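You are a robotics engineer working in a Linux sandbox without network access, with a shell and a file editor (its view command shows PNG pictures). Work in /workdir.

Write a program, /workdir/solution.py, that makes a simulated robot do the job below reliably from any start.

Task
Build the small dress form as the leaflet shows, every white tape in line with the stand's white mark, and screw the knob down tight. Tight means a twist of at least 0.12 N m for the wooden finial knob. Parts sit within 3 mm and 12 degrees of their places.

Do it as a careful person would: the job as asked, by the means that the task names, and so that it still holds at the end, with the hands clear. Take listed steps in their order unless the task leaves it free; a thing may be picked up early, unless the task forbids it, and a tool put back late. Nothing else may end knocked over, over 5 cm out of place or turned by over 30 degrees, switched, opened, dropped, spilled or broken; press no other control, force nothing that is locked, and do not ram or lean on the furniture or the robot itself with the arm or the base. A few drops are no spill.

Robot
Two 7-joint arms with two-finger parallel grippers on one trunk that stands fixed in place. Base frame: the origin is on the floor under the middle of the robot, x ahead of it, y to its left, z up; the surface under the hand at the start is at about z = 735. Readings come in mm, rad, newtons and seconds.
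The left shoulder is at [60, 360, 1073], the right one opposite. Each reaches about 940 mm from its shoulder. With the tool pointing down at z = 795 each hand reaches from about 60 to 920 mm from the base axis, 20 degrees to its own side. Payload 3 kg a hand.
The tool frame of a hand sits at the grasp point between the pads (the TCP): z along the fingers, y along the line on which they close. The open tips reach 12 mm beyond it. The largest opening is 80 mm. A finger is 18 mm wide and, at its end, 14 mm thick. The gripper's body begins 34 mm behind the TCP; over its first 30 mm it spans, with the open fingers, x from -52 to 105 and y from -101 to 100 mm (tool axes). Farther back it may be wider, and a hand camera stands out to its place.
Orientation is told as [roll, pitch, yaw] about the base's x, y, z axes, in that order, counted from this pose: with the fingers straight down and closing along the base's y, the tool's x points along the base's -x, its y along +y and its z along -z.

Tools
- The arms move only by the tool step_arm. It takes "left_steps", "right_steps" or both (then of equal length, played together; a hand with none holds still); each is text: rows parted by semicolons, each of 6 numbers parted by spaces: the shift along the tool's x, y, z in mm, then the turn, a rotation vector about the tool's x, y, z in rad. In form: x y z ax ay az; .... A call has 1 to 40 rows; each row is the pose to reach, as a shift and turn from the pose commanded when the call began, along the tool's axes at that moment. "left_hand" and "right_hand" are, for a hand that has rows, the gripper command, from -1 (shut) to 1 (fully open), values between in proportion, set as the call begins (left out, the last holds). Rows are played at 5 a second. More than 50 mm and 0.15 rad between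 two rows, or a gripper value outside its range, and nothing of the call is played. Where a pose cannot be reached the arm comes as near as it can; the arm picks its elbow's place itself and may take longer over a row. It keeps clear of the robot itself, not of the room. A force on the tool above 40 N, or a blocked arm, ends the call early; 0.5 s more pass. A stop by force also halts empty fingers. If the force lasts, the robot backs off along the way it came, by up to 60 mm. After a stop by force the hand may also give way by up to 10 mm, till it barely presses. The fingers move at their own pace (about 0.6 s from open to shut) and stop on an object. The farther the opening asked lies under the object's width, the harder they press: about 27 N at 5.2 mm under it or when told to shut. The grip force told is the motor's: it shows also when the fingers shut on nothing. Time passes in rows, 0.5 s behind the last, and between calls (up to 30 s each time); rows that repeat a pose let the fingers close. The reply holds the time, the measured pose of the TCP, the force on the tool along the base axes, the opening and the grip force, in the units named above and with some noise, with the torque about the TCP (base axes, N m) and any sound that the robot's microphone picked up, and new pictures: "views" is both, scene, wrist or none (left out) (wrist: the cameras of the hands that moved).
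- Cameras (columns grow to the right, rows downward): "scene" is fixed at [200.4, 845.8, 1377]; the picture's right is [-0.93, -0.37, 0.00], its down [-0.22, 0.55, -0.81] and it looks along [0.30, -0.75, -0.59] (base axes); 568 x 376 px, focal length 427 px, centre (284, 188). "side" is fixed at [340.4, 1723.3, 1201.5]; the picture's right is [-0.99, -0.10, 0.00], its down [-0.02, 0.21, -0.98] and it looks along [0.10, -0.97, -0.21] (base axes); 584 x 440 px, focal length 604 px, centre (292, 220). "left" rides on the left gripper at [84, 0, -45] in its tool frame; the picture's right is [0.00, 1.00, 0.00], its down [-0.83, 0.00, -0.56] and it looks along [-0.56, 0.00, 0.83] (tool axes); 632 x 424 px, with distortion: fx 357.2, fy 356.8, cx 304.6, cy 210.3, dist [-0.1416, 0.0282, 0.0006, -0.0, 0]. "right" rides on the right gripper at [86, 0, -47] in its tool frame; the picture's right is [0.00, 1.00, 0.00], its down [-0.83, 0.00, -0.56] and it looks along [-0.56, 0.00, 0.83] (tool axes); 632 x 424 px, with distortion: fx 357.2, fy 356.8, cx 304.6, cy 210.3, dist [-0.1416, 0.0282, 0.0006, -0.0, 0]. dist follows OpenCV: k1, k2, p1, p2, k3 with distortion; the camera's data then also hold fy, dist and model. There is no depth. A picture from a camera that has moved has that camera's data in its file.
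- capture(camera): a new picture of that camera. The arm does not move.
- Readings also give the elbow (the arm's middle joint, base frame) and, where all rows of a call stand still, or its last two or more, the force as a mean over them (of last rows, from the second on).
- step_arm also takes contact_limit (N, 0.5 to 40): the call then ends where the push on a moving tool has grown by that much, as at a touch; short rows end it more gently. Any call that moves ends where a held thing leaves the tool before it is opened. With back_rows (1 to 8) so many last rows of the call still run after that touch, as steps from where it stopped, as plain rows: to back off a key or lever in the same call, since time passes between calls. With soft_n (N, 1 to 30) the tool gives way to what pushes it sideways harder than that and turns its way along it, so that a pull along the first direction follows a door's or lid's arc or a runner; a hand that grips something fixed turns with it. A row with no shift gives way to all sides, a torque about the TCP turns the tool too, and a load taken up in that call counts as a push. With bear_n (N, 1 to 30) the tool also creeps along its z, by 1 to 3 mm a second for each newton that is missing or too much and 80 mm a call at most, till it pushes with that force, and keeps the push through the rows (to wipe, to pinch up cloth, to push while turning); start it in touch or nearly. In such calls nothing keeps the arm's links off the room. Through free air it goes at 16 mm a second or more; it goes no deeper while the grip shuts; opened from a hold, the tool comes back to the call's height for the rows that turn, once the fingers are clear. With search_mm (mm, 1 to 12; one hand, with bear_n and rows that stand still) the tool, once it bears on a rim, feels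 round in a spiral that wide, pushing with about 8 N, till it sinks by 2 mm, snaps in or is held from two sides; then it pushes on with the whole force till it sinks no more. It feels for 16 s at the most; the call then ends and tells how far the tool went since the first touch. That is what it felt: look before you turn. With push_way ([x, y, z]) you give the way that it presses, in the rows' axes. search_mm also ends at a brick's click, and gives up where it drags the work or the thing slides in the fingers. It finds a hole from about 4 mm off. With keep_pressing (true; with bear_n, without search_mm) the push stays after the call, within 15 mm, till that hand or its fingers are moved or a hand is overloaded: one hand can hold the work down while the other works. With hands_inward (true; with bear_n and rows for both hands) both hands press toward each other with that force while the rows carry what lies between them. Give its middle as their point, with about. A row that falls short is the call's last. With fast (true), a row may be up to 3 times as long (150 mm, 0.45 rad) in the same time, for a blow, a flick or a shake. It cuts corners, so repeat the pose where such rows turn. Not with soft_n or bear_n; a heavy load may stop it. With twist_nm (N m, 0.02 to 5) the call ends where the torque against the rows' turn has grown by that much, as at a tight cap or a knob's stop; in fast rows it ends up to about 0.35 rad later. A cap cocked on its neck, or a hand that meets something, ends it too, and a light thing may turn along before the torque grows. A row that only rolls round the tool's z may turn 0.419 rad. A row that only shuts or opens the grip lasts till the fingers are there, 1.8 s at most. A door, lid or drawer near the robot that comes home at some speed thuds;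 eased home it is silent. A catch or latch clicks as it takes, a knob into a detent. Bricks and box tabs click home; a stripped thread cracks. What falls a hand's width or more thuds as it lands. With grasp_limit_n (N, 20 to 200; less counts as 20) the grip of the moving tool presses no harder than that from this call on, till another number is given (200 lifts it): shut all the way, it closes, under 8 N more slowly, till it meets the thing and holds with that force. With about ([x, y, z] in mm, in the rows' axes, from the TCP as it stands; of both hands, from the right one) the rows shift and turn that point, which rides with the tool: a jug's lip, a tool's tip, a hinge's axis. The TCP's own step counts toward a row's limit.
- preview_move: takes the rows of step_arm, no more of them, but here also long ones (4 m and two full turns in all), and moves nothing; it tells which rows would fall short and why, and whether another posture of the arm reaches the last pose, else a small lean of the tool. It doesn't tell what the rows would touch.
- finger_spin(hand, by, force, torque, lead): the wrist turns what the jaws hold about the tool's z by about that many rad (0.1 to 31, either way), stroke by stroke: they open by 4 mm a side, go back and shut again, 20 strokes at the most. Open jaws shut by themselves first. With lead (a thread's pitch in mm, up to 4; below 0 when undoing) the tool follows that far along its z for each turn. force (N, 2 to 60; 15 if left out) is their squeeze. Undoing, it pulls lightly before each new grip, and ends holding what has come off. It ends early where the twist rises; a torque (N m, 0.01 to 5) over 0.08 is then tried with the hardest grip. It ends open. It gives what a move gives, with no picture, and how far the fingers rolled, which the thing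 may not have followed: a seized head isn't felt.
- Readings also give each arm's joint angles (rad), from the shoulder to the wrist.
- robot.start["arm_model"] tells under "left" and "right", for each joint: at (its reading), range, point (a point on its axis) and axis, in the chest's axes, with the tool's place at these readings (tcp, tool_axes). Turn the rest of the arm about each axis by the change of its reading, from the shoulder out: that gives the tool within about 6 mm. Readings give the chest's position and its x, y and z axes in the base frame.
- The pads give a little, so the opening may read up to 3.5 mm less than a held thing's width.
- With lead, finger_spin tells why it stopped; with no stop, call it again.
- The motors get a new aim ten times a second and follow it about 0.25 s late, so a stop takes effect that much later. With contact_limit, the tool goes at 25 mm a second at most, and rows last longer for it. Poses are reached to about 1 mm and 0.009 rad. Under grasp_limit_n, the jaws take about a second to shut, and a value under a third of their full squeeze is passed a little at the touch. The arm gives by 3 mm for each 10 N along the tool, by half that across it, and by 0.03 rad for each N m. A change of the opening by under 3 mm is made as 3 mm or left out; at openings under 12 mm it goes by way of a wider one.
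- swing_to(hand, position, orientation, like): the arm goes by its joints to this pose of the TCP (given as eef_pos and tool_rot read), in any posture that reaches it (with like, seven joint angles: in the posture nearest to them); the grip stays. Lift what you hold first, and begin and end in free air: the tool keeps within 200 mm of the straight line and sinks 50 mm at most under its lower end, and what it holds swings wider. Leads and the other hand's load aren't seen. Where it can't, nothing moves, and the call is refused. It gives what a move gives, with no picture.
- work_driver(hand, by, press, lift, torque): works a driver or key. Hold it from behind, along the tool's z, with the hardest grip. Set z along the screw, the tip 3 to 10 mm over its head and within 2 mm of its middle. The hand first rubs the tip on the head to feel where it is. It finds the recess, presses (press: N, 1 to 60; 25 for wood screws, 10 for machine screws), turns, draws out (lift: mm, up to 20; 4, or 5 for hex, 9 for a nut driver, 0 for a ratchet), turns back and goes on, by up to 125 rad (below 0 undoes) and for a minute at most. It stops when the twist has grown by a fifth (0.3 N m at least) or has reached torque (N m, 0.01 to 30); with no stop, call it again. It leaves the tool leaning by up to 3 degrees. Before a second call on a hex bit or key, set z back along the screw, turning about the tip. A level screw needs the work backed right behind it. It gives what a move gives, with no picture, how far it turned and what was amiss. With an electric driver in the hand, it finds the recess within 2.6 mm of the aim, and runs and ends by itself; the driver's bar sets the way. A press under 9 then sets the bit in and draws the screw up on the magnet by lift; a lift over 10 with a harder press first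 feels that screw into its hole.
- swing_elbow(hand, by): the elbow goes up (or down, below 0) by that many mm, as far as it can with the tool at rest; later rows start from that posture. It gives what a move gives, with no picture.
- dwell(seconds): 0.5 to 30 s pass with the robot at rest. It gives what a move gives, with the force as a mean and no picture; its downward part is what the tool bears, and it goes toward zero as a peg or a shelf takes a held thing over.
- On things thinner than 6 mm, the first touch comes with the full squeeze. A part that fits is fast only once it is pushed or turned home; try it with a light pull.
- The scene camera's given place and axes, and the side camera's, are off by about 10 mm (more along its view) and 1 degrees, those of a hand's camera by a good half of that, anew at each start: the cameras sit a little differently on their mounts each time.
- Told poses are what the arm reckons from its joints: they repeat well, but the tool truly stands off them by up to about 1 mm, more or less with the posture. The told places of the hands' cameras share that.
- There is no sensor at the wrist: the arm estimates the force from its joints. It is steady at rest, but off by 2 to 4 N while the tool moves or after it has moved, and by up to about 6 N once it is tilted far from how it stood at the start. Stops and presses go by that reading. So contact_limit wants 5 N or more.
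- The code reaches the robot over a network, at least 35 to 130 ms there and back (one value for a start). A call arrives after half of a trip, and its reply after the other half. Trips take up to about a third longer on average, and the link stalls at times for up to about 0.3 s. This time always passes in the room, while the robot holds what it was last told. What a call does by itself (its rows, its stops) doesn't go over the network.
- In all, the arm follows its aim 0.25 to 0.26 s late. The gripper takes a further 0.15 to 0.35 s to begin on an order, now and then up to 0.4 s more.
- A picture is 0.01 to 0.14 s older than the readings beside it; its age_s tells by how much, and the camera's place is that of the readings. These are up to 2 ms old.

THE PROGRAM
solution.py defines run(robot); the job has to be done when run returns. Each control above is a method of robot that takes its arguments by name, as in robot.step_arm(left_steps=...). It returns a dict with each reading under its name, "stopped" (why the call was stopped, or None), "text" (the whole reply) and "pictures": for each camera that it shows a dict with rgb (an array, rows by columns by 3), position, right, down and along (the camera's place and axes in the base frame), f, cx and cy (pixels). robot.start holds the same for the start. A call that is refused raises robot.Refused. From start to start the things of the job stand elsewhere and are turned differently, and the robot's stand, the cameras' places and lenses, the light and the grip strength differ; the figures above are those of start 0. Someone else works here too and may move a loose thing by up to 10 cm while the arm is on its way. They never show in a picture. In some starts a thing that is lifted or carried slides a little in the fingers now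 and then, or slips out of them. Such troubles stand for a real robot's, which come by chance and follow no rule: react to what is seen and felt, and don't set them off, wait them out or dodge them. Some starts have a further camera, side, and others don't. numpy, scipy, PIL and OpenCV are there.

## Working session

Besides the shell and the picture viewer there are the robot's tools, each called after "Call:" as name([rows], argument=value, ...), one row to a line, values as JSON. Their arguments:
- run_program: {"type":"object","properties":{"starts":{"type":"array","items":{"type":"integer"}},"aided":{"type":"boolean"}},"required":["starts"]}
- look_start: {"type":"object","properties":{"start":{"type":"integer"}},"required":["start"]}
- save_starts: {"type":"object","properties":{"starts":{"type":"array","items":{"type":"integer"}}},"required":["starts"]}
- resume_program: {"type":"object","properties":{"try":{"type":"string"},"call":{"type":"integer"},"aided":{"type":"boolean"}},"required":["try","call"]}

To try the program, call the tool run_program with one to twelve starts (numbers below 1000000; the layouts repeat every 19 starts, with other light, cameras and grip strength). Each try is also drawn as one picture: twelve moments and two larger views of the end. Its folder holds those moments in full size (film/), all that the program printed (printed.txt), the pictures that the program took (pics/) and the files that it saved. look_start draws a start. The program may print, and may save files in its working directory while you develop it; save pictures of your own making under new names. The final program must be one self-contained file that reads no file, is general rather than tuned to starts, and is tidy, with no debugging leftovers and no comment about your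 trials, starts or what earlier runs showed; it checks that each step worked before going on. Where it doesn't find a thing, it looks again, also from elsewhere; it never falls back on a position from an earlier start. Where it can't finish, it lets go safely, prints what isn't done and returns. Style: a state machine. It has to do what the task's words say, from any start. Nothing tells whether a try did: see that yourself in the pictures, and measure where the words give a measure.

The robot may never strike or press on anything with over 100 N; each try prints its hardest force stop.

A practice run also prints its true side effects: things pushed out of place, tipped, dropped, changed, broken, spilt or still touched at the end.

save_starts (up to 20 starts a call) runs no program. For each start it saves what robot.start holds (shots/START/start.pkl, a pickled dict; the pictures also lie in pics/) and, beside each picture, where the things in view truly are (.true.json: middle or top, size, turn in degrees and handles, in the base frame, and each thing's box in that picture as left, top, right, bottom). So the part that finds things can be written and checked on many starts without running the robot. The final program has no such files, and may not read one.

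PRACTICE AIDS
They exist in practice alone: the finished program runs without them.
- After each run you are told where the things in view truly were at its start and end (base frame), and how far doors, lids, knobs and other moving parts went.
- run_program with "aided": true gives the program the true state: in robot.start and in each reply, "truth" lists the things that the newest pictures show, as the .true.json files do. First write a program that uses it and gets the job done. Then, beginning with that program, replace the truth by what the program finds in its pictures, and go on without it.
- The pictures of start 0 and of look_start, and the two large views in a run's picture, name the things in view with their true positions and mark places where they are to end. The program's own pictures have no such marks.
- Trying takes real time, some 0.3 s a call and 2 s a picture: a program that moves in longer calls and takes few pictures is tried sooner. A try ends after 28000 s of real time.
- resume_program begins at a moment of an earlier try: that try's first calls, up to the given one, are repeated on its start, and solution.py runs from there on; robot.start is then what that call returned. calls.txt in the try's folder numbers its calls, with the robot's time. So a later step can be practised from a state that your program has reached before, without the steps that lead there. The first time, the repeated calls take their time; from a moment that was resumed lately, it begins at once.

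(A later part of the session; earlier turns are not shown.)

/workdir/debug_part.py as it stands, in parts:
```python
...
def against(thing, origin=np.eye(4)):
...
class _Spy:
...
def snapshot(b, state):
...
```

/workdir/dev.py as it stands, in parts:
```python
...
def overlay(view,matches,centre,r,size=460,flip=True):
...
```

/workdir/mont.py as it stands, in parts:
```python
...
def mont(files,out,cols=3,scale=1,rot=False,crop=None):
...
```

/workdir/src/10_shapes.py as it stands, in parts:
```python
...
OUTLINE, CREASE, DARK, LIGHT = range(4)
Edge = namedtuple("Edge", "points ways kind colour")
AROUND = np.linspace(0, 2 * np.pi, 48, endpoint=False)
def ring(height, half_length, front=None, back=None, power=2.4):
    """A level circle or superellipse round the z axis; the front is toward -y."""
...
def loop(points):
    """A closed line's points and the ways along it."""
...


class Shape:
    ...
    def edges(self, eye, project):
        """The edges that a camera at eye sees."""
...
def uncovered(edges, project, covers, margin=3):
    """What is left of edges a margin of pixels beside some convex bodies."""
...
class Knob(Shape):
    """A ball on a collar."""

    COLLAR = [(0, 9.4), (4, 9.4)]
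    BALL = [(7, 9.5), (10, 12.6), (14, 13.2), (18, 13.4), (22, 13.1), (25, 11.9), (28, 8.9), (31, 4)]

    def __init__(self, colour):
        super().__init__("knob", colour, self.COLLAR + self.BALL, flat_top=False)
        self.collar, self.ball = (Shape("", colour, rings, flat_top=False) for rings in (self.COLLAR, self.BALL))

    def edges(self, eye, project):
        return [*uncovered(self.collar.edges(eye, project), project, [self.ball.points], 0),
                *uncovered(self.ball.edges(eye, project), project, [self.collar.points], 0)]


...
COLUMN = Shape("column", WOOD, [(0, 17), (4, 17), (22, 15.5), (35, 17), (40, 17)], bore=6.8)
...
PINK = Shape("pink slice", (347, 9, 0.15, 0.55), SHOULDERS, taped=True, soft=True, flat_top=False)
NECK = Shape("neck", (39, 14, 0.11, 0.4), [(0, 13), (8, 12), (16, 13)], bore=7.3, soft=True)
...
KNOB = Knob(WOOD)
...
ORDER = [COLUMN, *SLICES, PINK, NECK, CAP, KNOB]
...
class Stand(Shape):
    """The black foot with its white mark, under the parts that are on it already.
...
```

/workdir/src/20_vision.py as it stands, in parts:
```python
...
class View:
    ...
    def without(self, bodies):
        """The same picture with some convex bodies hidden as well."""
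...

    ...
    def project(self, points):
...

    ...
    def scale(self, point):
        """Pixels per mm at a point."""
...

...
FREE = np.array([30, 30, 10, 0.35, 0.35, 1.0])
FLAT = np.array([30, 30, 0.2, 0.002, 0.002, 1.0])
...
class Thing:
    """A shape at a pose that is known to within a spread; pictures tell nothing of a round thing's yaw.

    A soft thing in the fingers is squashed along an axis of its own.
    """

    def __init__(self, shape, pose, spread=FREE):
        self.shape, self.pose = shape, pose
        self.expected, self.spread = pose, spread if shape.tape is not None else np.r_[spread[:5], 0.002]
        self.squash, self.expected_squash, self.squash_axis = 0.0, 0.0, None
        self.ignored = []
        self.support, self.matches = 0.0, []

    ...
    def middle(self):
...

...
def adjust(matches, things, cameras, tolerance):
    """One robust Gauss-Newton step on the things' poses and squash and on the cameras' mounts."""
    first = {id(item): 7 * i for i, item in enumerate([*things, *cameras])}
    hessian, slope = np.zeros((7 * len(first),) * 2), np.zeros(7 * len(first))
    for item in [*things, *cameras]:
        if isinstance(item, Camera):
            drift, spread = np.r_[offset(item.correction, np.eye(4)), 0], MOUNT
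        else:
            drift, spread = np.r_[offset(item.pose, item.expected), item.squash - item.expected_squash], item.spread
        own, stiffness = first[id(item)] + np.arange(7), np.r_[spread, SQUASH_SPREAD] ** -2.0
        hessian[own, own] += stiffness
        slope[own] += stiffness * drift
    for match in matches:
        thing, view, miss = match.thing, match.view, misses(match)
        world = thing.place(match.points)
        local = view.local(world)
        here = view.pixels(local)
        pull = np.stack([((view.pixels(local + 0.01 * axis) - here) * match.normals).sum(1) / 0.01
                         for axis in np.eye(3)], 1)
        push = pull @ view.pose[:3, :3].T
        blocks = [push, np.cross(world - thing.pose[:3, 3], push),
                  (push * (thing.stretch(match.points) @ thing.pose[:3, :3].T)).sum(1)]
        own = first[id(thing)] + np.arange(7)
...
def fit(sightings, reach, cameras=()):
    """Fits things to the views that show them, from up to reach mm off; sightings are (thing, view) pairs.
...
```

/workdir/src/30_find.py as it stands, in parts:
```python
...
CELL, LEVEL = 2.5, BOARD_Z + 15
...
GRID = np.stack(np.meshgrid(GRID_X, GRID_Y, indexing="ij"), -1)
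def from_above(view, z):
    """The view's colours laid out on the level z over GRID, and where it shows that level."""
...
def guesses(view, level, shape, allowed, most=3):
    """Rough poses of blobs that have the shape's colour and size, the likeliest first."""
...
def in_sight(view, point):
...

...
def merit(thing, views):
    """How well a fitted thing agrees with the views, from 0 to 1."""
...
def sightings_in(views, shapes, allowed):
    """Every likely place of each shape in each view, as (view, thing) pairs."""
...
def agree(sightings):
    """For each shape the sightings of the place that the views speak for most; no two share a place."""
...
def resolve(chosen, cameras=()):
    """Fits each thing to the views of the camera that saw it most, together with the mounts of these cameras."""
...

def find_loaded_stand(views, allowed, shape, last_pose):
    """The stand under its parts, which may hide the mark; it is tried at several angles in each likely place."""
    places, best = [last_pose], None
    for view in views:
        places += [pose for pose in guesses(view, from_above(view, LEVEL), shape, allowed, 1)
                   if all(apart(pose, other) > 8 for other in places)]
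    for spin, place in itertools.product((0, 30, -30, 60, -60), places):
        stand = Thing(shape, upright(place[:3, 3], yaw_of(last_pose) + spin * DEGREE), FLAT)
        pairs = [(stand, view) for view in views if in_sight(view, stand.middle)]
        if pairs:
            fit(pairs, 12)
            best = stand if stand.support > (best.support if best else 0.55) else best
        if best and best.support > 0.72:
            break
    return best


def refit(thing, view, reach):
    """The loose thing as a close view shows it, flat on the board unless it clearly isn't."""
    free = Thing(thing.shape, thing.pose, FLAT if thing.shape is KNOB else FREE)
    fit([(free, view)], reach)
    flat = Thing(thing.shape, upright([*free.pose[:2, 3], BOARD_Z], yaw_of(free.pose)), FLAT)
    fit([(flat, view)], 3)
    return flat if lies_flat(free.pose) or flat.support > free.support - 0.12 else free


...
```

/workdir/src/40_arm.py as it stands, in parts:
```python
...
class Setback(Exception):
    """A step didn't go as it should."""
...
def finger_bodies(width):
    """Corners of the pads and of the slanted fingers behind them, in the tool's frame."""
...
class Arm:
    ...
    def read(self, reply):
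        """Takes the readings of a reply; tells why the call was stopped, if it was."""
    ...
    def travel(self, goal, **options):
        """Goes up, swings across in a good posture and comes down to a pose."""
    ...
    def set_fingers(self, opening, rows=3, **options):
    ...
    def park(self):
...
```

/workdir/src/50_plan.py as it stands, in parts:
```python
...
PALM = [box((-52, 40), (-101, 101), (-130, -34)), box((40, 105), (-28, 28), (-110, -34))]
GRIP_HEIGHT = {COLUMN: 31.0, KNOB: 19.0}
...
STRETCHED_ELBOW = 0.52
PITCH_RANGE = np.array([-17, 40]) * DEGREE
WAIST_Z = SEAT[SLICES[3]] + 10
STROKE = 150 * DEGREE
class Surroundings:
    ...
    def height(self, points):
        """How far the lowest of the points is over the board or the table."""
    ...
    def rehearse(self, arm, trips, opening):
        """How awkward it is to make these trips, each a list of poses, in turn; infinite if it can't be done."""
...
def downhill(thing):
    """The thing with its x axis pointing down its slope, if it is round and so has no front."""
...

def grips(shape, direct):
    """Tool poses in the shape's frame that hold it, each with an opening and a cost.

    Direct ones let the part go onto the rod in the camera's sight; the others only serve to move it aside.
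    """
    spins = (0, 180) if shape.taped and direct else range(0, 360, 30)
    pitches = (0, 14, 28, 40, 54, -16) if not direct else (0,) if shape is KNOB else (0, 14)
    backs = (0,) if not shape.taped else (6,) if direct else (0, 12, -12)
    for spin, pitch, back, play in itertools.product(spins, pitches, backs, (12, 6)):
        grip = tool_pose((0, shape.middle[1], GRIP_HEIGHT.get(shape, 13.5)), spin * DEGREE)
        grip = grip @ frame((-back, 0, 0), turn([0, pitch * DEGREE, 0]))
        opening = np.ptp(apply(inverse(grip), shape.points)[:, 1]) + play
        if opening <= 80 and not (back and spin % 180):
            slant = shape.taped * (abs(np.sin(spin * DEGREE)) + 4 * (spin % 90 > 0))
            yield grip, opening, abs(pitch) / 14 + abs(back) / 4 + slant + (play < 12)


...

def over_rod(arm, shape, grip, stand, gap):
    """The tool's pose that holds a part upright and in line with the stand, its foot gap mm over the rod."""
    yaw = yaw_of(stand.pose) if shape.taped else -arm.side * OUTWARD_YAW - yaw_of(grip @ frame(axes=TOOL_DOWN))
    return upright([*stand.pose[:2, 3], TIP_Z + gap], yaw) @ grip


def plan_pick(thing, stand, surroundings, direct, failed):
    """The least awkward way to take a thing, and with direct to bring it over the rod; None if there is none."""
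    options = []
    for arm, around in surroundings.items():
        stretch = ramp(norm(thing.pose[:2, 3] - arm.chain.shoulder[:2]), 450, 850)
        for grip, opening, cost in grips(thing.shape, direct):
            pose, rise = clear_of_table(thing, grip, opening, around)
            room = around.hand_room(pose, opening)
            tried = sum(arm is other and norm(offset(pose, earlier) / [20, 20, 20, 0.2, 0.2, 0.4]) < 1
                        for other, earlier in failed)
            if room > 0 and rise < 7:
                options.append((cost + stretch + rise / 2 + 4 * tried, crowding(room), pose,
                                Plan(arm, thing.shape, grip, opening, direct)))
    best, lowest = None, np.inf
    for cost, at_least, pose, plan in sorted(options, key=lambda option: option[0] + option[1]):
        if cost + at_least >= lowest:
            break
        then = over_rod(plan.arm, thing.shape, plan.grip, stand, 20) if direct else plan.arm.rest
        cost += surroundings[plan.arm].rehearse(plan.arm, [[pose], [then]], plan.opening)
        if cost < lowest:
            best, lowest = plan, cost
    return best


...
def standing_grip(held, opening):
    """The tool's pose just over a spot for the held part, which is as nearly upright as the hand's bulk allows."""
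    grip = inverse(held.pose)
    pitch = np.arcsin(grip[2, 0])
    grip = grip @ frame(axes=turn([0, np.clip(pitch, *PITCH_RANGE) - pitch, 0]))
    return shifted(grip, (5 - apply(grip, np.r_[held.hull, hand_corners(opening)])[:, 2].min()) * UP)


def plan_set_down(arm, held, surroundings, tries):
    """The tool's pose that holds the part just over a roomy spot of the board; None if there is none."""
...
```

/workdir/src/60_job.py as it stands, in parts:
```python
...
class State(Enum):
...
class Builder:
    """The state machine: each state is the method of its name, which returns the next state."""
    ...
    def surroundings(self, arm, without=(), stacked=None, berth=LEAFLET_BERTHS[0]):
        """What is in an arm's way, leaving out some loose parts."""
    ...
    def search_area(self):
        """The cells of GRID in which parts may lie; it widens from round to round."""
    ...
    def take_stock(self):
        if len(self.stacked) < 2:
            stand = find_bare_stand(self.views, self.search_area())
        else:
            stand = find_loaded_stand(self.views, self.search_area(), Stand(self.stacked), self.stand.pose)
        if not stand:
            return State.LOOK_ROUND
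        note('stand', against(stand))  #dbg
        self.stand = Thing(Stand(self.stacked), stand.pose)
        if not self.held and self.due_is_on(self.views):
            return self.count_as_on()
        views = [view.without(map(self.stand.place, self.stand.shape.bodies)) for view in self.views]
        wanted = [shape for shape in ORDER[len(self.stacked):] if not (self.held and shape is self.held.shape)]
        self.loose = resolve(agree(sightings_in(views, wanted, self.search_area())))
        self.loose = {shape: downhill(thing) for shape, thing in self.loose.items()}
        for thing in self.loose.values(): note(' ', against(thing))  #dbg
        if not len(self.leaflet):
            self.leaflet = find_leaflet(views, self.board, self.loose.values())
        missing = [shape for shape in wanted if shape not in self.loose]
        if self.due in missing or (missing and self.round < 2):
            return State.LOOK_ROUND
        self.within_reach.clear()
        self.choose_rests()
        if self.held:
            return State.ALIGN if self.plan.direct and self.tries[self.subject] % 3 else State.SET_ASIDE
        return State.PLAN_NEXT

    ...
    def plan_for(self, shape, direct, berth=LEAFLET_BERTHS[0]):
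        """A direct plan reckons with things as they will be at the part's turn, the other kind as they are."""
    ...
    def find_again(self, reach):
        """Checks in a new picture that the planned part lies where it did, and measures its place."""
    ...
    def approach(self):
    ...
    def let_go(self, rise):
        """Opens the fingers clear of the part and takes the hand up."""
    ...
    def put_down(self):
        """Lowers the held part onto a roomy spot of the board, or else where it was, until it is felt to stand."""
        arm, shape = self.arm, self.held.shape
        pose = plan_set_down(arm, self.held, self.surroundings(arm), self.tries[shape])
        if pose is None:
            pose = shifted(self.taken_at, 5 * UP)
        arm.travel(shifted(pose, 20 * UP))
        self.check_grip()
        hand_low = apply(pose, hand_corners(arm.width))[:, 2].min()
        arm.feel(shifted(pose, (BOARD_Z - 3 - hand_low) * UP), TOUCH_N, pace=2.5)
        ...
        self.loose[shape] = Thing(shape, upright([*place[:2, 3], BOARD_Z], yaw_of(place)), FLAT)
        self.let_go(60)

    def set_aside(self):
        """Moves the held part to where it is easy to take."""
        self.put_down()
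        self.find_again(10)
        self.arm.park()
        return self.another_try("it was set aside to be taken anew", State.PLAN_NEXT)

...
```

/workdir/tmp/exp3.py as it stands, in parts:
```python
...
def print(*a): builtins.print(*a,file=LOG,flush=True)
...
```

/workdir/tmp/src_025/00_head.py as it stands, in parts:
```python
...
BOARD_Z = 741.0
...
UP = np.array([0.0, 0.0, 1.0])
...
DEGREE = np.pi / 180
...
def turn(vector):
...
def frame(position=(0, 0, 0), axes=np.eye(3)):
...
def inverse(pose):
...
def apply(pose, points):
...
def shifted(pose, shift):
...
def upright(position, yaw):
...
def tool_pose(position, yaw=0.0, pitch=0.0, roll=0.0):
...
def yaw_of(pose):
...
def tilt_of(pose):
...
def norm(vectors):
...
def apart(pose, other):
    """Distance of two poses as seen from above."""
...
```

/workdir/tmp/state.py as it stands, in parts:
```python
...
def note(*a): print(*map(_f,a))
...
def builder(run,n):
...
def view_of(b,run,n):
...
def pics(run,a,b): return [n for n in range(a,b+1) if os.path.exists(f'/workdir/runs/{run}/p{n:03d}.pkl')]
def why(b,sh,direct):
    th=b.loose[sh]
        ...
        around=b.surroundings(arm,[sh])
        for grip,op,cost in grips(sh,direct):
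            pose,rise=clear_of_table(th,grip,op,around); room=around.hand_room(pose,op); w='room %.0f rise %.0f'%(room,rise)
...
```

```bash
cd /workdir && python - <<'EOF'
p='src/10_shapes.py'; s=open(p).read()
s=s.replace('''    """A ball on a collar."""

''','''    """A ball on a collar, with a hole that shows from below."""

    HOLE = loop(ring(0, 2.7)[::-3])
''')
s=s.replace('''        return [*uncovered(self.collar.edges(eye, project), project, [self.ball.points], 0),
                *uncovered(self.ball.edges(eye, project), project, [self.collar.points], 0)]
''','''        hole = [Edge(*self.HOLE, DARK, self.colour)] if eye[2] < -0.4 * norm(eye) else []
        return [*uncovered(self.collar.edges(eye, project), project, [self.ball.points], 0),
                *uncovered(self.ball.edges(eye, project), project, [self.collar.points], 0), *hole]
''')
open(p,'w').write(s)

p='src/20_vision.py'; s=open(p).read()
s=s.replace('''    """A shape at a pose that is known to within a spread; pictures tell nothing of a round thing's yaw.
''','''    """A shape at a pose that is known to within a spread.
''')
s=s.replace('''        self.expected, self.spread = pose, spread if shape.tape is not None else np.r_[spread[:5], 0.002]
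''','''        self.expected, self.spread = pose, spread
''')
s=s.replace('''    """One robust Gauss-Newton step on the things' poses and squash and on the cameras' mounts."""
''','''    """One robust Gauss-Newton step on the things' poses and squash and on the cameras' mounts.

    Pictures tell nothing of a round thing's spin about its axis, so that is kept as it is.
    """
''')
s=s.replace('''        slope[own] += stiffness * drift
''','''        slope[own] += stiffness * drift
        if isinstance(item, Thing) and item.shape.tape is None:
            hessian[np.ix_(own[3:6], own[3:6])] += np.outer(item.pose[:3, 2], item.pose[:3, 2]) / 0.002 ** 2
''')
open(p,'w').write(s)

p='src/30_find.py'; s=open(p).read()
s=s.replace('''def find_loaded_stand(views, allowed, shape, last_pose):
    """The stand under its parts, which may hide the mark; it is tried at several angles in each likely place."""
    places, best = [last_pose], None
    for view in views:
        places += [pose for pose in guesses(view, from_above(view, LEVEL), shape, allowed, 1)
                   if all(apart(pose, other) > 8 for other in places)]
    for spin, place in itertools.product((0, 30, -30, 60, -60), places):
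''','''def likely_places(views, allowed, shape, spacing, known=()):
    """The known places and, a spacing apart, those of the shape's likeliest blob in each view."""
    places = list(known)
    for view in views:
        places += [pose for pose in guesses(view, from_above(view, LEVEL), shape, allowed, 1)
                   if all(apart(pose, other) > spacing for other in places)]
    return places


def find_loaded_stand(views, allowed, shape, last_pose):
    """The stand under its parts, which may hide the mark; it is tried at several angles in each likely place."""
    places, best = likely_places(views, allowed, shape, 8, [last_pose]), None
    for spin, place in itertools.product((0, 30, -30, 60, -60), places):
''')
s=s.replace('''def refit(thing, view, reach):
''','''# The tilts, in degrees, at which round parts come to rest when they fall over.
TOPPLES = {COLUMN: (90,), NECK: (90,), KNOB: (68, 146)}


def is_toppled(thing):
    return tilt_of(thing.pose) > 35 * DEGREE


def resting(shape, place, tilt, yaw):
    """A thing that rests on the board at a tilt, with its middle over a place."""
    pose = upright(place[:3, 3], yaw) @ frame(axes=turn([0, tilt, 0])) @ frame(-shape.middle)
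    return Thing(shape, shifted(pose, (BOARD_Z - apply(pose, shape.points)[:, 2].min()) * UP))


def find_toppled(views, allowed, shape):
    """The round part where it is seen to lie on its side or its head; None if it fits no worse upright."""
    stances = [(0, 0), *itertools.product(TOPPLES[shape], range(0, 360, 45))]
    best, highest = None, 0.6
    for place in likely_places(views, allowed, shape, 20):
        nearest = sorted((view for view in views if in_sight(view, place[:3, 3])),
                         key=lambda view: -view.scale(place[:3, 3]))
        own = [view for view in nearest if view.camera is nearest[0].camera][:4]
        for tilt, yaw in stances if own else ():
            thing = resting(shape, place, tilt * DEGREE, yaw * DEGREE)
            fit([(thing, view) for view in own], 8)
            worth = merit(thing, own) - 0.08 * is_toppled(thing)
            note('   topple', tilt, yaw, against(thing), worth) if worth > highest else 0  #dbg
            best, highest = (thing, worth) if worth > highest else (best, highest)
    return best if best and is_toppled(best) else None


def find_parts(views, allowed, shapes):
    """The loose parts by their shapes; a round one that shows poorly or not at all may have fallen over."""
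    found = resolve(agree(sightings_in(views, shapes, allowed)))
    for shape in shapes:
        if shape in TOPPLES and not (shape in found and found[shape].support > 0.85):
            vacant = allowed.copy()
            for other in found.values():
                if other.shape is not shape and other.support > 0.65:
                    vacant &= norm(GRID - other.middle[:2]) > other.shape.size[:2].min() / 2 + 8
            if thing := find_toppled(views, vacant, shape):
                found = {key: other for key, other in found.items() if norm(other.middle - thing.middle) > 20}
                found[shape] = thing
    return found


def refit(thing, view, reach):
''')
open(p,'w').write(s)
p='src/60_job.py'; s=open(p).read()
s=s.replace('''        self.loose = resolve(agree(sightings_in(views, wanted, self.search_area())))
        self.loose = {shape: downhill(thing) for shape, thing in self.loose.items()}
''','''        self.loose = {shape: downhill(thing) for shape, thing in find_parts(views, self.search_area(), wanted).items()}
''')
open(p,'w').write(s)
EOF
cd tmp; export OMP_NUM_THREADS=1 OPENBLAS_NUM_THREADS=1; cat > t_lying2.py <<'EOF'
import state,time
from state import *
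ims=[]
for run in sys.argv[1:]:
    n=int([l for l in open(f'/workdir/runs/{run}/log.txt') if 'TAKE_STOCK' in l][-1].split()[0]); b=builder(run,n); b.round=1
    V=[view_of(b,run,k) for k in pics(run,0,n)[-8:]]
    V=[v.without(map(b.stand.place,Stand().bodies)) for v in V]
    t=time.time(); r=find_parts(V,b.search_area(),ORDER); print(run,'%.0fs'%(time.time()-t))
    for sh in (COLUMN,KNOB,NECK):
        print('  ',sh in r and against(r[sh]))
        if sh in r and is_toppled(r[sh]):
            ims+=[overlay(m.view,[m],m.view.project(r[sh].middle),26,250) for m in r[sh].matches[:3]]
mont(ims,'/workdir/tmp/o2.png',cols=6)
EOF
timeout 500 python t_lying2.py 035_start107 035_start108 035_start109 035_start110 | cut -c1-130
```

```text
   topple 0 0 knob [454.2 323.2 760.2] yaw 2 tilt 25 s0.86 ERR [2.2 -0.8 4.2]  T146 0.86
   topple 146 180 knob [453.4 323.4 755.5] yaw -76 tilt 148 s0.98 ERR [1.4 -0.6 -0.5]  T146 0.90
   topple 146 225 knob [453.5 323.3 755.5] yaw -116 tilt 148 s0.98 ERR [1.5 -0.7 -0.5]  T146 0.90
035_start107 8s
   column [429.6 -175.4 761.0] yaw -0 tilt 0 s0.96 ERR [-0.4 -0.4 0.0]  T180
   knob [453.5 323.3 755.5] yaw -116 tilt 148 s0.98 ERR [1.5 -0.7 -0.5]  T146
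   neck [425.2 -278.2 749.0] yaw 0 tilt 0 s0.90 ERR [0.2 -0.2 0.0]  T0
   topple 0 0 neck [499.9 -129.8 751.1] yaw -0 tilt 4 s0.78 ERR [-2.1 0.2 2.1]  T0 0.78
   topple 0 0 knob [572.6 143.9 755.9] yaw 1 tilt 23 s0.94 ERR [-1.4 0.9 -0.1]  T146 0.94
   topple 68 90 knob [572.4 144.3 757.4] yaw 98 tilt 30 s0.95 ERR [-1.6 1.3 1.4]  T146 0.95
035_start108 9s
   column [440.4 32.5 761.0] yaw 0 tilt 0 s0.97 ERR [-0.6 1.5 -0.0]  T180
   knob [572.7 143.4 756.5] yaw 0 tilt 0 s0.73 ERR [-1.3 0.4 0.5]  T146
   neck [500.2 -129.5 749.1] yaw -0 tilt 0 s0.75 ERR [-1.8 0.5 0.1]  T0
   topple 90 0 column [431.9 -61.8 758.2] yaw 22 tilt 90 s0.77 ERR [-0.1 0.2 0.2]  T90 0.69
   topple 90 45 column [431.9 -61.8 758.2] yaw 20 tilt 90 s0.77 ERR [-0.1 0.2 0.2]  T90 0.69
   topple 90 180 column [431.9 -61.8 758.3] yaw -159 tilt 90 s0.81 ERR [-0.1 0.2 0.3]  T90 0.73
   topple 90 225 column [431.9 -61.8 758.3] yaw -158 tilt 90 s0.82 ERR [-0.1 0.2 0.3]  T90 0.74
   topple 0 0 knob [421.5 -125.3 757.0] yaw -1 tilt 12 s0.81 ERR [-0.5 -0.3 1.0]  T60 0.81
   topple 68 180 knob [422.3 -124.3 757.2] yaw -152 tilt 48 s0.93 ERR [0.3 0.7 1.2]  T60 0.85
   topple 68 225 knob [422.2 -124.3 757.0] yaw -120 tilt 56 s0.94 ERR [0.2 0.7 1.0]  T60 0.86
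   topple 68 315 knob [422.2 -124.3 757.3] yaw -65 tilt 52 s0.95 ERR [0.2 0.7 1.3]  T60 0.87
035_start109 9s
   column [431.9 -61.8 758.3] yaw -158 tilt 90 s0.82 ERR [-0.1 0.2 0.3]  T90
   knob [422.2 -124.3 757.3] yaw -65 tilt 52 s0.95 ERR [0.2 0.7 1.3]  T60
   neck [534.7 167.5 749.0] yaw 0 tilt 0 s0.86 ERR [0.7 -0.5 0.0]  T0
   topple 90 90 column [426.4 306.2 758.2] yaw 96 tilt 90 s0.94 ERR [0.4 1.2 0.2]  T90 0.86
035_start110 10s
   column [426.4 306.2 758.2] yaw 96 tilt 90 s0.94 ERR [0.4 1.2 0.2]  T90
   False
   neck [489.1 -161.9 749.1] yaw 0 tilt 0 s0.85 ERR [1.1 1.1 0.1]  T0
```

View /workdir/tmp/o2.png

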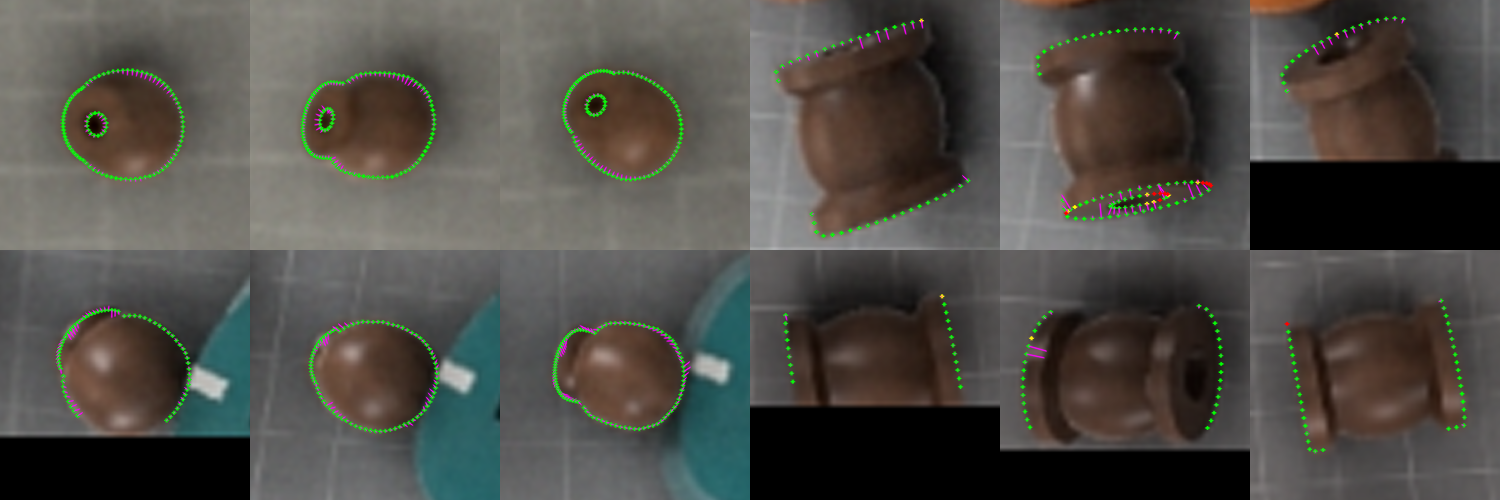

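```bash
cd /workdir && python - <<'EOF'
p='src/30_find.py'; s=open(p).read()
a=s.index("# The tilts, in degrees"); b=s.index("def find_parts(")
s=s[:a]+'''# The tilts at which round parts come to rest when they fall over.
TOPPLES = {COLUMN: [90 * DEGREE], NECK: [90 * DEGREE], KNOB: [68 * DEGREE, 146 * DEGREE]}


def is_toppled(thing):
    return thing.shape in TOPPLES and tilt_of(thing.pose) > 40 * DEGREE


def resting(shape, place, tilt, yaw):
    """A thing that rests on the board at a tilt, with its middle over a place."""
    pose = upright(place[:3, 3], yaw) @ frame(axes=turn([0, tilt, 0])) @ frame(-shape.middle)
    return Thing(shape, shifted(pose, (BOARD_Z - apply(pose, shape.points)[:, 2].min()) * UP), FREE if tilt else FLAT)


def find_toppled(views, allowed, shape):
    """The round part where it is seen to lie on its side or its head; None if it fits about as well upright."""
    stances = [(0, 0), *itertools.product(TOPPLES[shape], AROUND[::6])]
    best, highest = None, 0.6
    for place in likely_places(views, allowed, shape, 20):
        nearest = sorted((view for view in views if in_sight(view, place[:3, 3])),
                         key=lambda view: -view.scale(place[:3, 3]))
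        own = [view for view in nearest if view.camera is nearest[0].camera][:4]
        for tilt, yaw in stances if own else ():
            thing = resting(shape, place, tilt, yaw)
            fit([(thing, view) for view in own], 8)
            worth = merit(thing, own) - 0.08 * is_toppled(thing)
            if worth > highest and abs(tilt_of(thing.pose) - tilt) < 25 * DEGREE:
                best, highest = thing, worth
                note('   topple', tilt, yaw, against(thing), worth)  #dbg
    return best if best and is_toppled(best) else None


'''+s[b:]
s=s.replace('''    free = Thing(thing.shape, thing.pose, FLAT if thing.shape is KNOB else FREE)
    fit([(free, view)], reach)
''','''    free = Thing(thing.shape, thing.pose, LEVEL_SHIFT if thing.shape is KNOB or is_toppled(thing) else FREE)
    fit([(free, view)], reach)
    if is_toppled(thing):
        return free
''')
open(p,'w').write(s)
EOF
grep -n "LEVEL_SHIFT\|FLAT" src/*.py | cut -c1-150
```

```text
src/20_vision.py:130:FLAT = np.array([30, 30, 0.2, 0.002, 0.002, 1.0])
src/30_find.py:82:    thing = Thing(shape, pose, FLAT)
src/30_find.py:203:        thing = Thing(best.shape, best.pose, FLAT)
src/30_find.py:217:            flat, free = Thing(thing.shape, thing.pose, FLAT), Thing(thing.shape, thing.pose)
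src/30_find.py:250:        stand = Thing(shape, upright(place[:3, 3], yaw_of(last_pose) + spin * DEGREE), FLAT)
src/30_find.py:271:    return Thing(shape, shifted(pose, (BOARD_Z - apply(pose, shape.points)[:, 2].min()) * UP), FREE if tilt else FLAT)
src/30_find.py:309:    free = Thing(thing.shape, thing.pose, LEVEL_SHIFT if thing.shape is KNOB or is_toppled(thing) else FREE)
src/30_find.py:313:    flat = Thing(thing.shape, upright([*free.pose[:2, 3], BOARD_Z], yaw_of(free.pose)), FLAT)
src/60_job.py:300:        self.loose[shape] = Thing(shape, upright([*place[:2, 3], BOARD_Z], yaw_of(place)), FLAT)
```

```bash
cd /workdir && python - <<'EOF'
p='src/30_find.py'; s=open(p).read()
s=s.replace("LEVEL_SHIFT","FLAT")
s=s.replace('''    """The loose thing as a close view shows it, flat on the board unless it clearly isn't."""''','''    """The loose thing as a close view shows it, flat on the board unless it clearly isn't or has fallen over."""''')
open(p,'w').write(s)

p='src/50_plan.py'; s=open(p).read()
a=s.index("def grips("); b=s.index("def over_rod(")
s=s[:a]+'''def grip_at(shape, spin, pitch, back=0):
    """The tool's pose in the shape's frame that holds it, and the shape's width between the pads."""
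    grip = tool_pose((0, shape.middle[1], GRIP_HEIGHT.get(shape, 13.5)), spin * DEGREE)
    grip = grip @ frame((-back, 0, 0), turn([0, pitch * DEGREE, 0]))
    return grip, np.ptp(apply(inverse(grip), shape.points)[:, 1])


def grips(thing, direct):
    """Grips on a thing, each with an opening and a cost.

    Direct ones let the part go onto the rod in the camera's sight; the others only serve to move it aside,
    or to stand it up as far as the hand can pitch.
    """
    shape, tilt = thing.shape, tilt_of(thing.pose) / DEGREE
    options = []
    if not is_toppled(thing):
        spins = (0, 180) if shape.taped and direct else range(0, 360, 30)
        pitches = PITCHES if not direct else (0,) if shape is KNOB else (0, 14)
        backs = (0,) if not shape.taped else (6,) if direct else (0, 12, -12)
        for spin, pitch, back in itertools.product(spins, pitches, backs):
            slant = shape.taped * (abs(np.sin(spin * DEGREE)) + 4 * (spin % 90 > 0))
            if not (back and spin % 180):
                options.append((*grip_at(shape, spin, pitch, back), abs(pitch) / 14 + abs(back) / 4 + slant))
    elif not direct:
        for spin, pitch in itertools.product((0, 180), PITCHES):
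            pitch += tilt if spin else -tilt
            options.append((*grip_at(shape, spin, pitch), max(0, pitch - 50, -25 - pitch) / 3))
    return [(grip, width + play, cost + (play < 12))
            for (grip, width, cost), play in itertools.product(options, (12, 6)) if width + play <= 80]


def clear_of_table(thing, grip, opening, surroundings):
    """The tool's pose for a grip, raised until the fingertips clear the table, and by how much."""
    pose, up = thing.pose @ grip, UP if is_toppled(thing) else thing.pose[:3, 2]
    tips = apply(pose, np.concatenate(list(finger_bodies(opening))))
    rise = max(0.0, 1.5 - surroundings.height(tips))
    return shifted(pose, rise * up / max(up[2], 0.5)), rise


'''+s[b:]
s=s.replace("grips(thing.shape, direct):","grips(thing, direct):")
s=s.replace("PITCH_RANGE = np.array([-17, 40]) * DEGREE\n","PITCHES = (0, 14, 28, 40, 54, -16)\n")
s=s.replace('''    grip = inverse(held.pose)
    pitch = np.arcsin(grip[2, 0])
    grip = grip @ frame(axes=turn([0, np.clip(pitch, *PITCH_RANGE) - pitch, 0]))
''','''    for back in np.linspace(0, np.arctan2(held.pose[0, 2], -held.pose[2, 2]), 50):
        grip = inverse(held.pose) @ frame(axes=turn([0, -back, 0]))
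        if apply(grip, np.concatenate(PALM))[:, 2].min() > apply(grip, held.hull)[:, 2].min() + 4:
            break
''')
open(p,'w').write(s)

p='src/60_job.py'; s=open(p).read()
s=s.replace('''        """Lowers the held part onto a roomy spot of the board, or else where it was, until it is felt to stand."""
''','''        """Lowers the held part until it touches a roomy spot of the board, or else its old place; tells its pose."""
''')
s=s.replace('''        self.loose[shape] = Thing(shape, upright([*place[:2, 3], BOARD_Z], yaw_of(place)), FLAT)
        self.let_go(60)
''','''        self.let_go(60)
        return place
''')
s=s.replace('''        self.put_down()
        self.find_again(10)
''','''        shape, place = self.held.shape, self.put_down()
        if tilt_of(place) > 20 * DEGREE:
            raise Setback("it could only be set down aslant")
        self.loose[shape] = Thing(shape, upright([*place[:2, 3], BOARD_Z], yaw_of(place)), FLAT)
        self.find_again(10)
''')
s=s.replace('''        arm, shape = self.arm, self.held.shape
        pose = plan_set_down(arm, self.held, self.surroundings(arm), self.tries[shape])
''','''        arm = self.arm
        pose = plan_set_down(arm, self.held, self.surroundings(arm), self.tries[self.held.shape])
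''')
open(p,'w').write(s)
p='tmp/state.py'; s=open(p).read(); open(p,'w').write(s.replace("grips(sh,direct)","grips(th,direct)"))
EOF
cat > tmp/x_topple.py <<'EOF'
import random
def topple(b,shape):
    b.plan=b.plan_for(shape,True)
    if not b.plan: return
    state=State.APPROACH
    while state is not State.ALIGN: snapshot(b,state); state=getattr(b,state.name.lower())()
    arm=b.arm; spot=plan_set_down(arm,b.held,b.surroundings(arm),random.randrange(12)); around=b.surroundings(arm)
    for k in range(40):
        pose=tool_pose([*spot[:2,3],BOARD_Z+80],random.uniform(-3.1,3.1),random.uniform(55,76)*DEGREE)
        if around.rehearse(arm,[[pose]],60)<np.inf: break
    else: pose=shifted(spot,60*UP)
    arm.travel(pose); arm.set_fingers(60,rows=8); b.held=None; arm.park()
    b.loose[shape]=Thing(PINK,upright([*spot[:2,3],BOARD_Z],0))
def run(robot):
    pickle.dump({k: v for k, v in robot.start.items() if k != 'pictures'}, open('start.pkl', 'wb'))
    b=_D['b']=Builder(_Spy(robot)); random.seed(int(robot.start['left_eef_pos'][0]*10))
    left=[3]; approach=b.approach
    def hook():
        if b.plan.direct and b.plan.shape is COLUMN:
            print('|',[(n[:6],_D['truth'][n]['tilt']) for n in ('turned column','wooden finial knob')],dict((k.name,v) for k,v in b.tries.items()))
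            if not left[0]: return State.DONE
            left[0]-=1; b.approach=approach; b.tries.clear()
            try:
                for shape in (KNOB,COLUMN): topple(b,shape)
            finally: b.approach=hook
            return State.RECOVER
        return approach()
    b.approach=hook; b.run()
EOF
python build.py tmp/x_topple.py
```

```text
1937 lines
```

Call:
run_program(starts=[111,112,113,114], aided=true)

```text
start 111: the program ran to its end; ended at 509 s after 217 calls; force stops 0; side effects: df finial is still touched; picture: runs/036_start111/film.png
truly, at the start (base frame, mm): iron dress form stand middle [524.0, -34.0, 869.0], turned 171.0 degrees; turned column middle [327.0, -192.0, 761.0], turned 156.0 degrees; purple felt slice middle [435.0, -245.0, 751.0], turned -119.0 degrees; blue felt slice middle [573.0, 409.0, 751.0], turned -35.0 degrees; teal felt slice middle [343.0, -71.0, 751.0], turned 124.0 degrees; green felt slice middle [529.0, 71.0, 751.0], turned -10.0 degrees; yellow felt slice middle [343.0, -454.0, 750.0], turned 43.0 degrees; orange felt slice middle [416.0, 177.0, 751.0], turned -159.0 degrees; red felt slice middle [406.0, 406.0, 751.0], turned 36.0 degrees; pink felt slice middle [633.0, -343.0, 752.0], turned -28.0 degrees; cream felt neck middle [467.0, -379.0, 749.0], turned -72.0 degrees; brass neck cap middle [504.0, 145.0, 746.0], turned 14.0 degrees; wooden finial knob middle [308.0, -332.0, 756.0], turned -155.0 degrees; dress form leaflet middle [805.0, 114.0, 868.0], turned -91.0 degrees; dress form project board middle [475.0, -10.0, 738.0], turned -90.0 degrees
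truly, at the end (base frame, mm): iron dress form stand middle [524.0, -34.0, 869.0], turned 171.0 degrees; turned column middle [327.0, -192.0, 761.0], turned 156.0 degrees; purple felt slice middle [435.0, -245.0, 751.0], turned -119.0 degrees; blue felt slice middle [573.0, 409.0, 751.0], turned -35.0 degrees; teal felt slice middle [343.0, -71.0, 751.0], turned 124.0 degrees; green felt slice middle [536.0, 271.0, 751.0], turned 7.0 degrees; yellow felt slice middle [564.0, -205.0, 751.0], turned 170.0 degrees; orange felt slice middle [416.0, 177.0, 751.0], turned -159.0 degrees; red felt slice middle [406.0, 406.0, 751.0], turned 36.0 degrees; pink felt slice middle [633.0, -343.0, 752.0], turned -28.0 degrees; cream felt neck middle [467.0, -379.0, 749.0], turned -72.0 degrees; brass neck cap middle [504.0, 145.0, 746.0], turned 14.0 degrees; wooden finial knob middle [123.0, 15.0, 154.0], turned -90.0 degrees
green slice: it was set aside to be taken anew
yellow slice: it was set aside to be taken anew
| [('turned', 0), ('wooden', 0)] {'green slice': 1, 'yellow slice': 1}
column: the left arm didn't get where it should: stopped (left hand): the held thing left the tool; the commanded pose is now the measured one
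| [('turned', 0), ('wooden', 71)] {'column': 1}
Traceback (most recent call last):
  File "solution.py", line 1364, in run
    state = getattr(self, state.name.lower())()
  File "solution.py", line 1933, in hook
    for shape in (KNOB,COLUMN): topple(b,shape)
                                ~~~~~~^^^^^^^^^
  File "solution.py", line 1912, in topple
    b.plan=b.plan_for(shape,True)
           ~~~~~~~~~~^^^^^^^^^^^^
  File "solution.py", line 1494, in plan_for
    return plan_pick(self.loose[shape], self.stand, around, direct, self.failed)
                     ~~~~~~~~~~^^^^^^^
KeyError: <<run_path>.Knob object at 0x7f15354d4d70>

column: <<run_path>.Knob object at 0x7f15354d4d70>
| [('turned', 0), ('wooden', 71)] {'column': 1}
Traceback (most recent call last):
  File "solution.py", line 1364, in run
    state = getattr(self, state.name.lower())()
  File "solution.py", line 1933, in hook
    for shape in (KNOB,COLUMN): topple(b,shape)
                                ~~~~~~^^^^^^^^^
  File "solution.py", line 1912, in topple
    b.plan=b.plan_for(shape,True)
           ~~~~~~~~~~^^^^^^^^^^^^
  File "solution.py", line 1494, in plan_for
    return plan_pick(self.loose[shape], self.stand, around, direct, self.failed)
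                     ~~~~~~~~~~^^^^^^^
KeyError: <<run_path>.Knob object at 0x7f15354d4d70>

column: <<run_path>.Knob object at 0x7f15354d4d70>
| [('turned', 0), ('wooden', 71)] {'column': 1}

start 112: the program ran to its end; ended at 556 s after 264 calls; force stops 0; side effects: none; picture: runs/036_start112/film.png
truly, at the start (base frame, mm): iron dress form stand middle [401.0, 207.0, 869.0], turned -178.0 degrees; turned column middle [494.0, 334.0, 761.0], turned 80.0 degrees; purple felt slice middle [531.0, -347.0, 751.0], turned -141.0 degrees; blue felt slice middle [662.0, 352.0, 751.0], turned 168.0 degrees; teal felt slice middle [372.0, -170.0, 751.0], turned -123.0 degrees; green felt slice middle [682.0, 169.0, 751.0], turned -108.0 degrees; yellow felt slice middle [393.0, -314.0, 751.0], turned -167.0 degrees; orange felt slice middle [533.0, 77.0, 751.0], turned 14.0 degrees; red felt slice middle [409.0, 366.0, 751.0], turned 155.0 degrees; pink felt slice middle [702.0, -372.0, 752.0], turned 18.0 degrees; cream felt neck middle [416.0, -3.0, 749.0], turned -91.0 degrees; brass neck cap middle [347.0, -20.0, 746.0], turned -58.0 degrees; wooden finial knob middle [381.0, -78.0, 756.0], turned -88.0 degrees; dress form project board middle [529.0, -31.0, 738.0], turned -90.0 degrees
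truly, at the end (base frame, mm): iron dress form stand middle [401.0, 207.0, 869.0], turned -178.0 degrees; turned column middle [455.0, -15.0, 761.0], turned 29.0 degrees; purple felt slice middle [531.0, -347.0, 751.0], turned -141.0 degrees; blue felt slice middle [662.0, 352.0, 751.0], turned 168.0 degrees; teal felt slice middle [372.0, -170.0, 751.0], turned -123.0 degrees; green felt slice middle [589.0, 232.0, 751.0], turned -170.0 degrees; yellow felt slice middle [393.0, -314.0, 751.0], turned -167.0 degrees; orange felt slice middle [533.0, 77.0, 751.0], turned 14.0 degrees; red felt slice middle [409.0, 366.0, 751.0], turned 155.0 degrees; pink felt slice middle [702.0, -372.0, 752.0], turned 18.0 degrees; cream felt neck middle [416.0, -3.0, 749.0], turned -91.0 degrees; brass neck cap middle [346.0, -20.0, 746.0], turned -58.0 degrees; wooden finial knob middle [561.0, -211.0, 756.0], turned 62.0 degrees
green slice: it was set aside to be taken anew
| [('turned', 0), ('wooden', 0)] {'green slice': 1}
knob: it was set aside to be taken anew
| [('turned', 90), ('wooden', 0)] {'knob': 1}
column: it isn't where it was
knob: it was set aside to be taken anew
column: it was set aside to be taken anew
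| [('turned', 180), ('wooden', 0)] {'column': 2, 'knob': 1}
column: it isn't where it was
knob: it was set aside to be taken anew
| [('turned', 180), ('wooden', 0)] {'column': 1, 'knob': 1}

start 113: the program ran to its end; ended at 626 s after 273 calls; force stops 0; side effects: none; picture: runs/036_start113/film.png
truly, at the start (base frame, mm): iron dress form stand middle [570.0, -60.0, 869.0], turned -90.0 degrees; turned column middle [478.0, 37.0, 761.0], turned 20.0 degrees; purple felt slice middle [436.0, -291.0, 751.0], turned -174.0 degrees; blue felt slice middle [505.0, 332.0, 751.0], turned -79.0 degrees; teal felt slice middle [452.0, -72.0, 751.0], turned 146.0 degrees; green felt slice middle [657.0, 277.0, 751.0], turned -10.0 degrees; yellow felt slice middle [476.0, -519.0, 749.0], turned 119.0 degrees; orange felt slice middle [551.0, 203.0, 751.0], turned -59.0 degrees; red felt slice middle [370.0, 261.0, 751.0], turned 51.0 degrees; pink felt slice middle [627.0, -376.0, 752.0], turned -157.0 degrees; cream felt neck middle [581.0, -506.0, 747.0], turned -23.0 degrees; brass neck cap middle [550.0, 28.0, 746.0], turned -76.0 degrees; wooden finial knob middle [369.0, -50.0, 756.0], turned 71.0 degrees; dress form leaflet middle [864.0, 89.0, 868.0], turned -83.0 degrees; dress form project board middle [525.0, -60.0, 738.0], turned -90.0 degrees
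truly, at the end (base frame, mm): iron dress form stand middle [570.0, -60.0, 869.0], turned -90.0 degrees; turned column middle [489.0, 76.0, 758.0], turned -76.0 degrees; purple felt slice middle [436.0, -291.0, 751.0], turned -174.0 degrees; blue felt slice middle [505.0, 332.0, 751.0], turned -79.0 degrees; teal felt slice middle [452.0, -72.0, 751.0], turned 146.0 degrees; green felt slice middle [657.0, 277.0, 751.0], turned -10.0 degrees; yellow felt slice middle [476.0, -519.0, 749.0], turned 119.0 degrees; orange felt slice middle [551.0, 203.0, 751.0], turned -59.0 degrees; red felt slice middle [370.0, 261.0, 751.0], turned 51.0 degrees; pink felt slice middle [627.0, -376.0, 752.0], turned -157.0 degrees; cream felt neck middle [581.0, -506.0, 747.0], turned -23.0 degrees; brass neck cap middle [437.0, 137.0, 746.0], turned -95.0 degrees; wooden finial knob middle [501.0, -328.0, 755.0], turned 118.0 degrees
neck cap: it was set aside to be taken anew
| [('turned', 0), ('wooden', 0)] {'neck cap': 1}
knob: it isn't where it was
knob: it isn't where it was
knob: it isn't where it was
knob: it isn't where it was
knob: it isn't where it was
knob: it isn't where it was
knob: it isn't where it was
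Not done, as it isn't where it was. Not in place: column, purple slice, blue slice, teal slice, green slice, yellow slice, orange slice, red slice, pink slice, neck, neck cap, knob

start 114: the program ran to its end; ended at 678 s after 322 calls; force stops 0; side effects: none; picture: runs/036_start114/film.png
truly, at the start (base frame, mm): iron dress form stand middle [506.0, 8.0, 869.0], turned 112.0 degrees; turned column middle [304.0, 66.0, 761.0], turned 7.0 degrees; purple felt slice middle [539.0, -356.0, 751.0], turned 49.0 degrees; blue felt slice middle [514.0, 455.0, 751.0], turned 132.0 degrees; teal felt slice middle [352.0, -81.0, 751.0], turned -143.0 degrees; green felt slice middle [566.0, 321.0, 751.0], turned 99.0 degrees; yellow felt slice middle [349.0, -325.0, 751.0], turned 66.0 degrees; orange felt slice middle [487.0, 231.0, 751.0], turned 9.0 degrees; red felt slice middle [361.0, 323.0, 751.0], turned -137.0 degrees; pink felt slice middle [626.0, -179.0, 752.0], turned -137.0 degrees; cream felt neck middle [504.0, 118.0, 749.0], turned -4.0 degrees; brass neck cap middle [487.0, 162.0, 746.0], turned -101.0 degrees; wooden finial knob middle [449.0, -110.0, 756.0], turned -5.0 degrees; dress form project board middle [482.0, 45.0, 738.0], turned -89.0 degrees; dress form leaflet middle [870.0, 186.0, 868.0], turned -105.0 degrees
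truly, at the end (base frame, mm): iron dress form stand middle [506.0, 8.0, 869.0], turned 112.0 degrees; turned column middle [357.0, 142.0, 761.0], turned -155.0 degrees; purple felt slice middle [539.0, -356.0, 751.0], turned 49.0 degrees; blue felt slice middle [514.0, 455.0, 751.0], turned 132.0 degrees; teal felt slice middle [352.0, -81.0, 751.0], turned -143.0 degrees; green felt slice middle [566.0, 321.0, 751.0], turned 99.0 degrees; yellow felt slice middle [349.0, -325.0, 751.0], turned 66.0 degrees; orange felt slice middle [487.0, 231.0, 751.0], turned 9.0 degrees; red felt slice middle [361.0, 323.0, 751.0], turned -137.0 degrees; pink felt slice middle [626.0, -179.0, 752.0], turned -137.0 degrees; cream felt neck middle [504.0, 118.0, 749.0], turned -4.0 degrees; brass neck cap middle [487.0, 162.0, 746.0], turned -101.0 degrees; wooden finial knob middle [494.0, -176.0, 756.0], turned -164.0 degrees
| [('turned', 0), ('wooden', 0)] {}
column: it was set aside to be taken anew
| [('turned', 180), ('wooden', 68)] {'column': 1}
column: it isn't where it was
| [('turned', 180), ('wooden', 68)] {'column': 1}
knob: it could only be set down aslant
knob: it could only be set down aslant
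knob: it could only be set down aslant
column: it could only be set down aslant
| [('turned', 180), ('wooden', 0)] {'knob': 3, 'column': 1}
```

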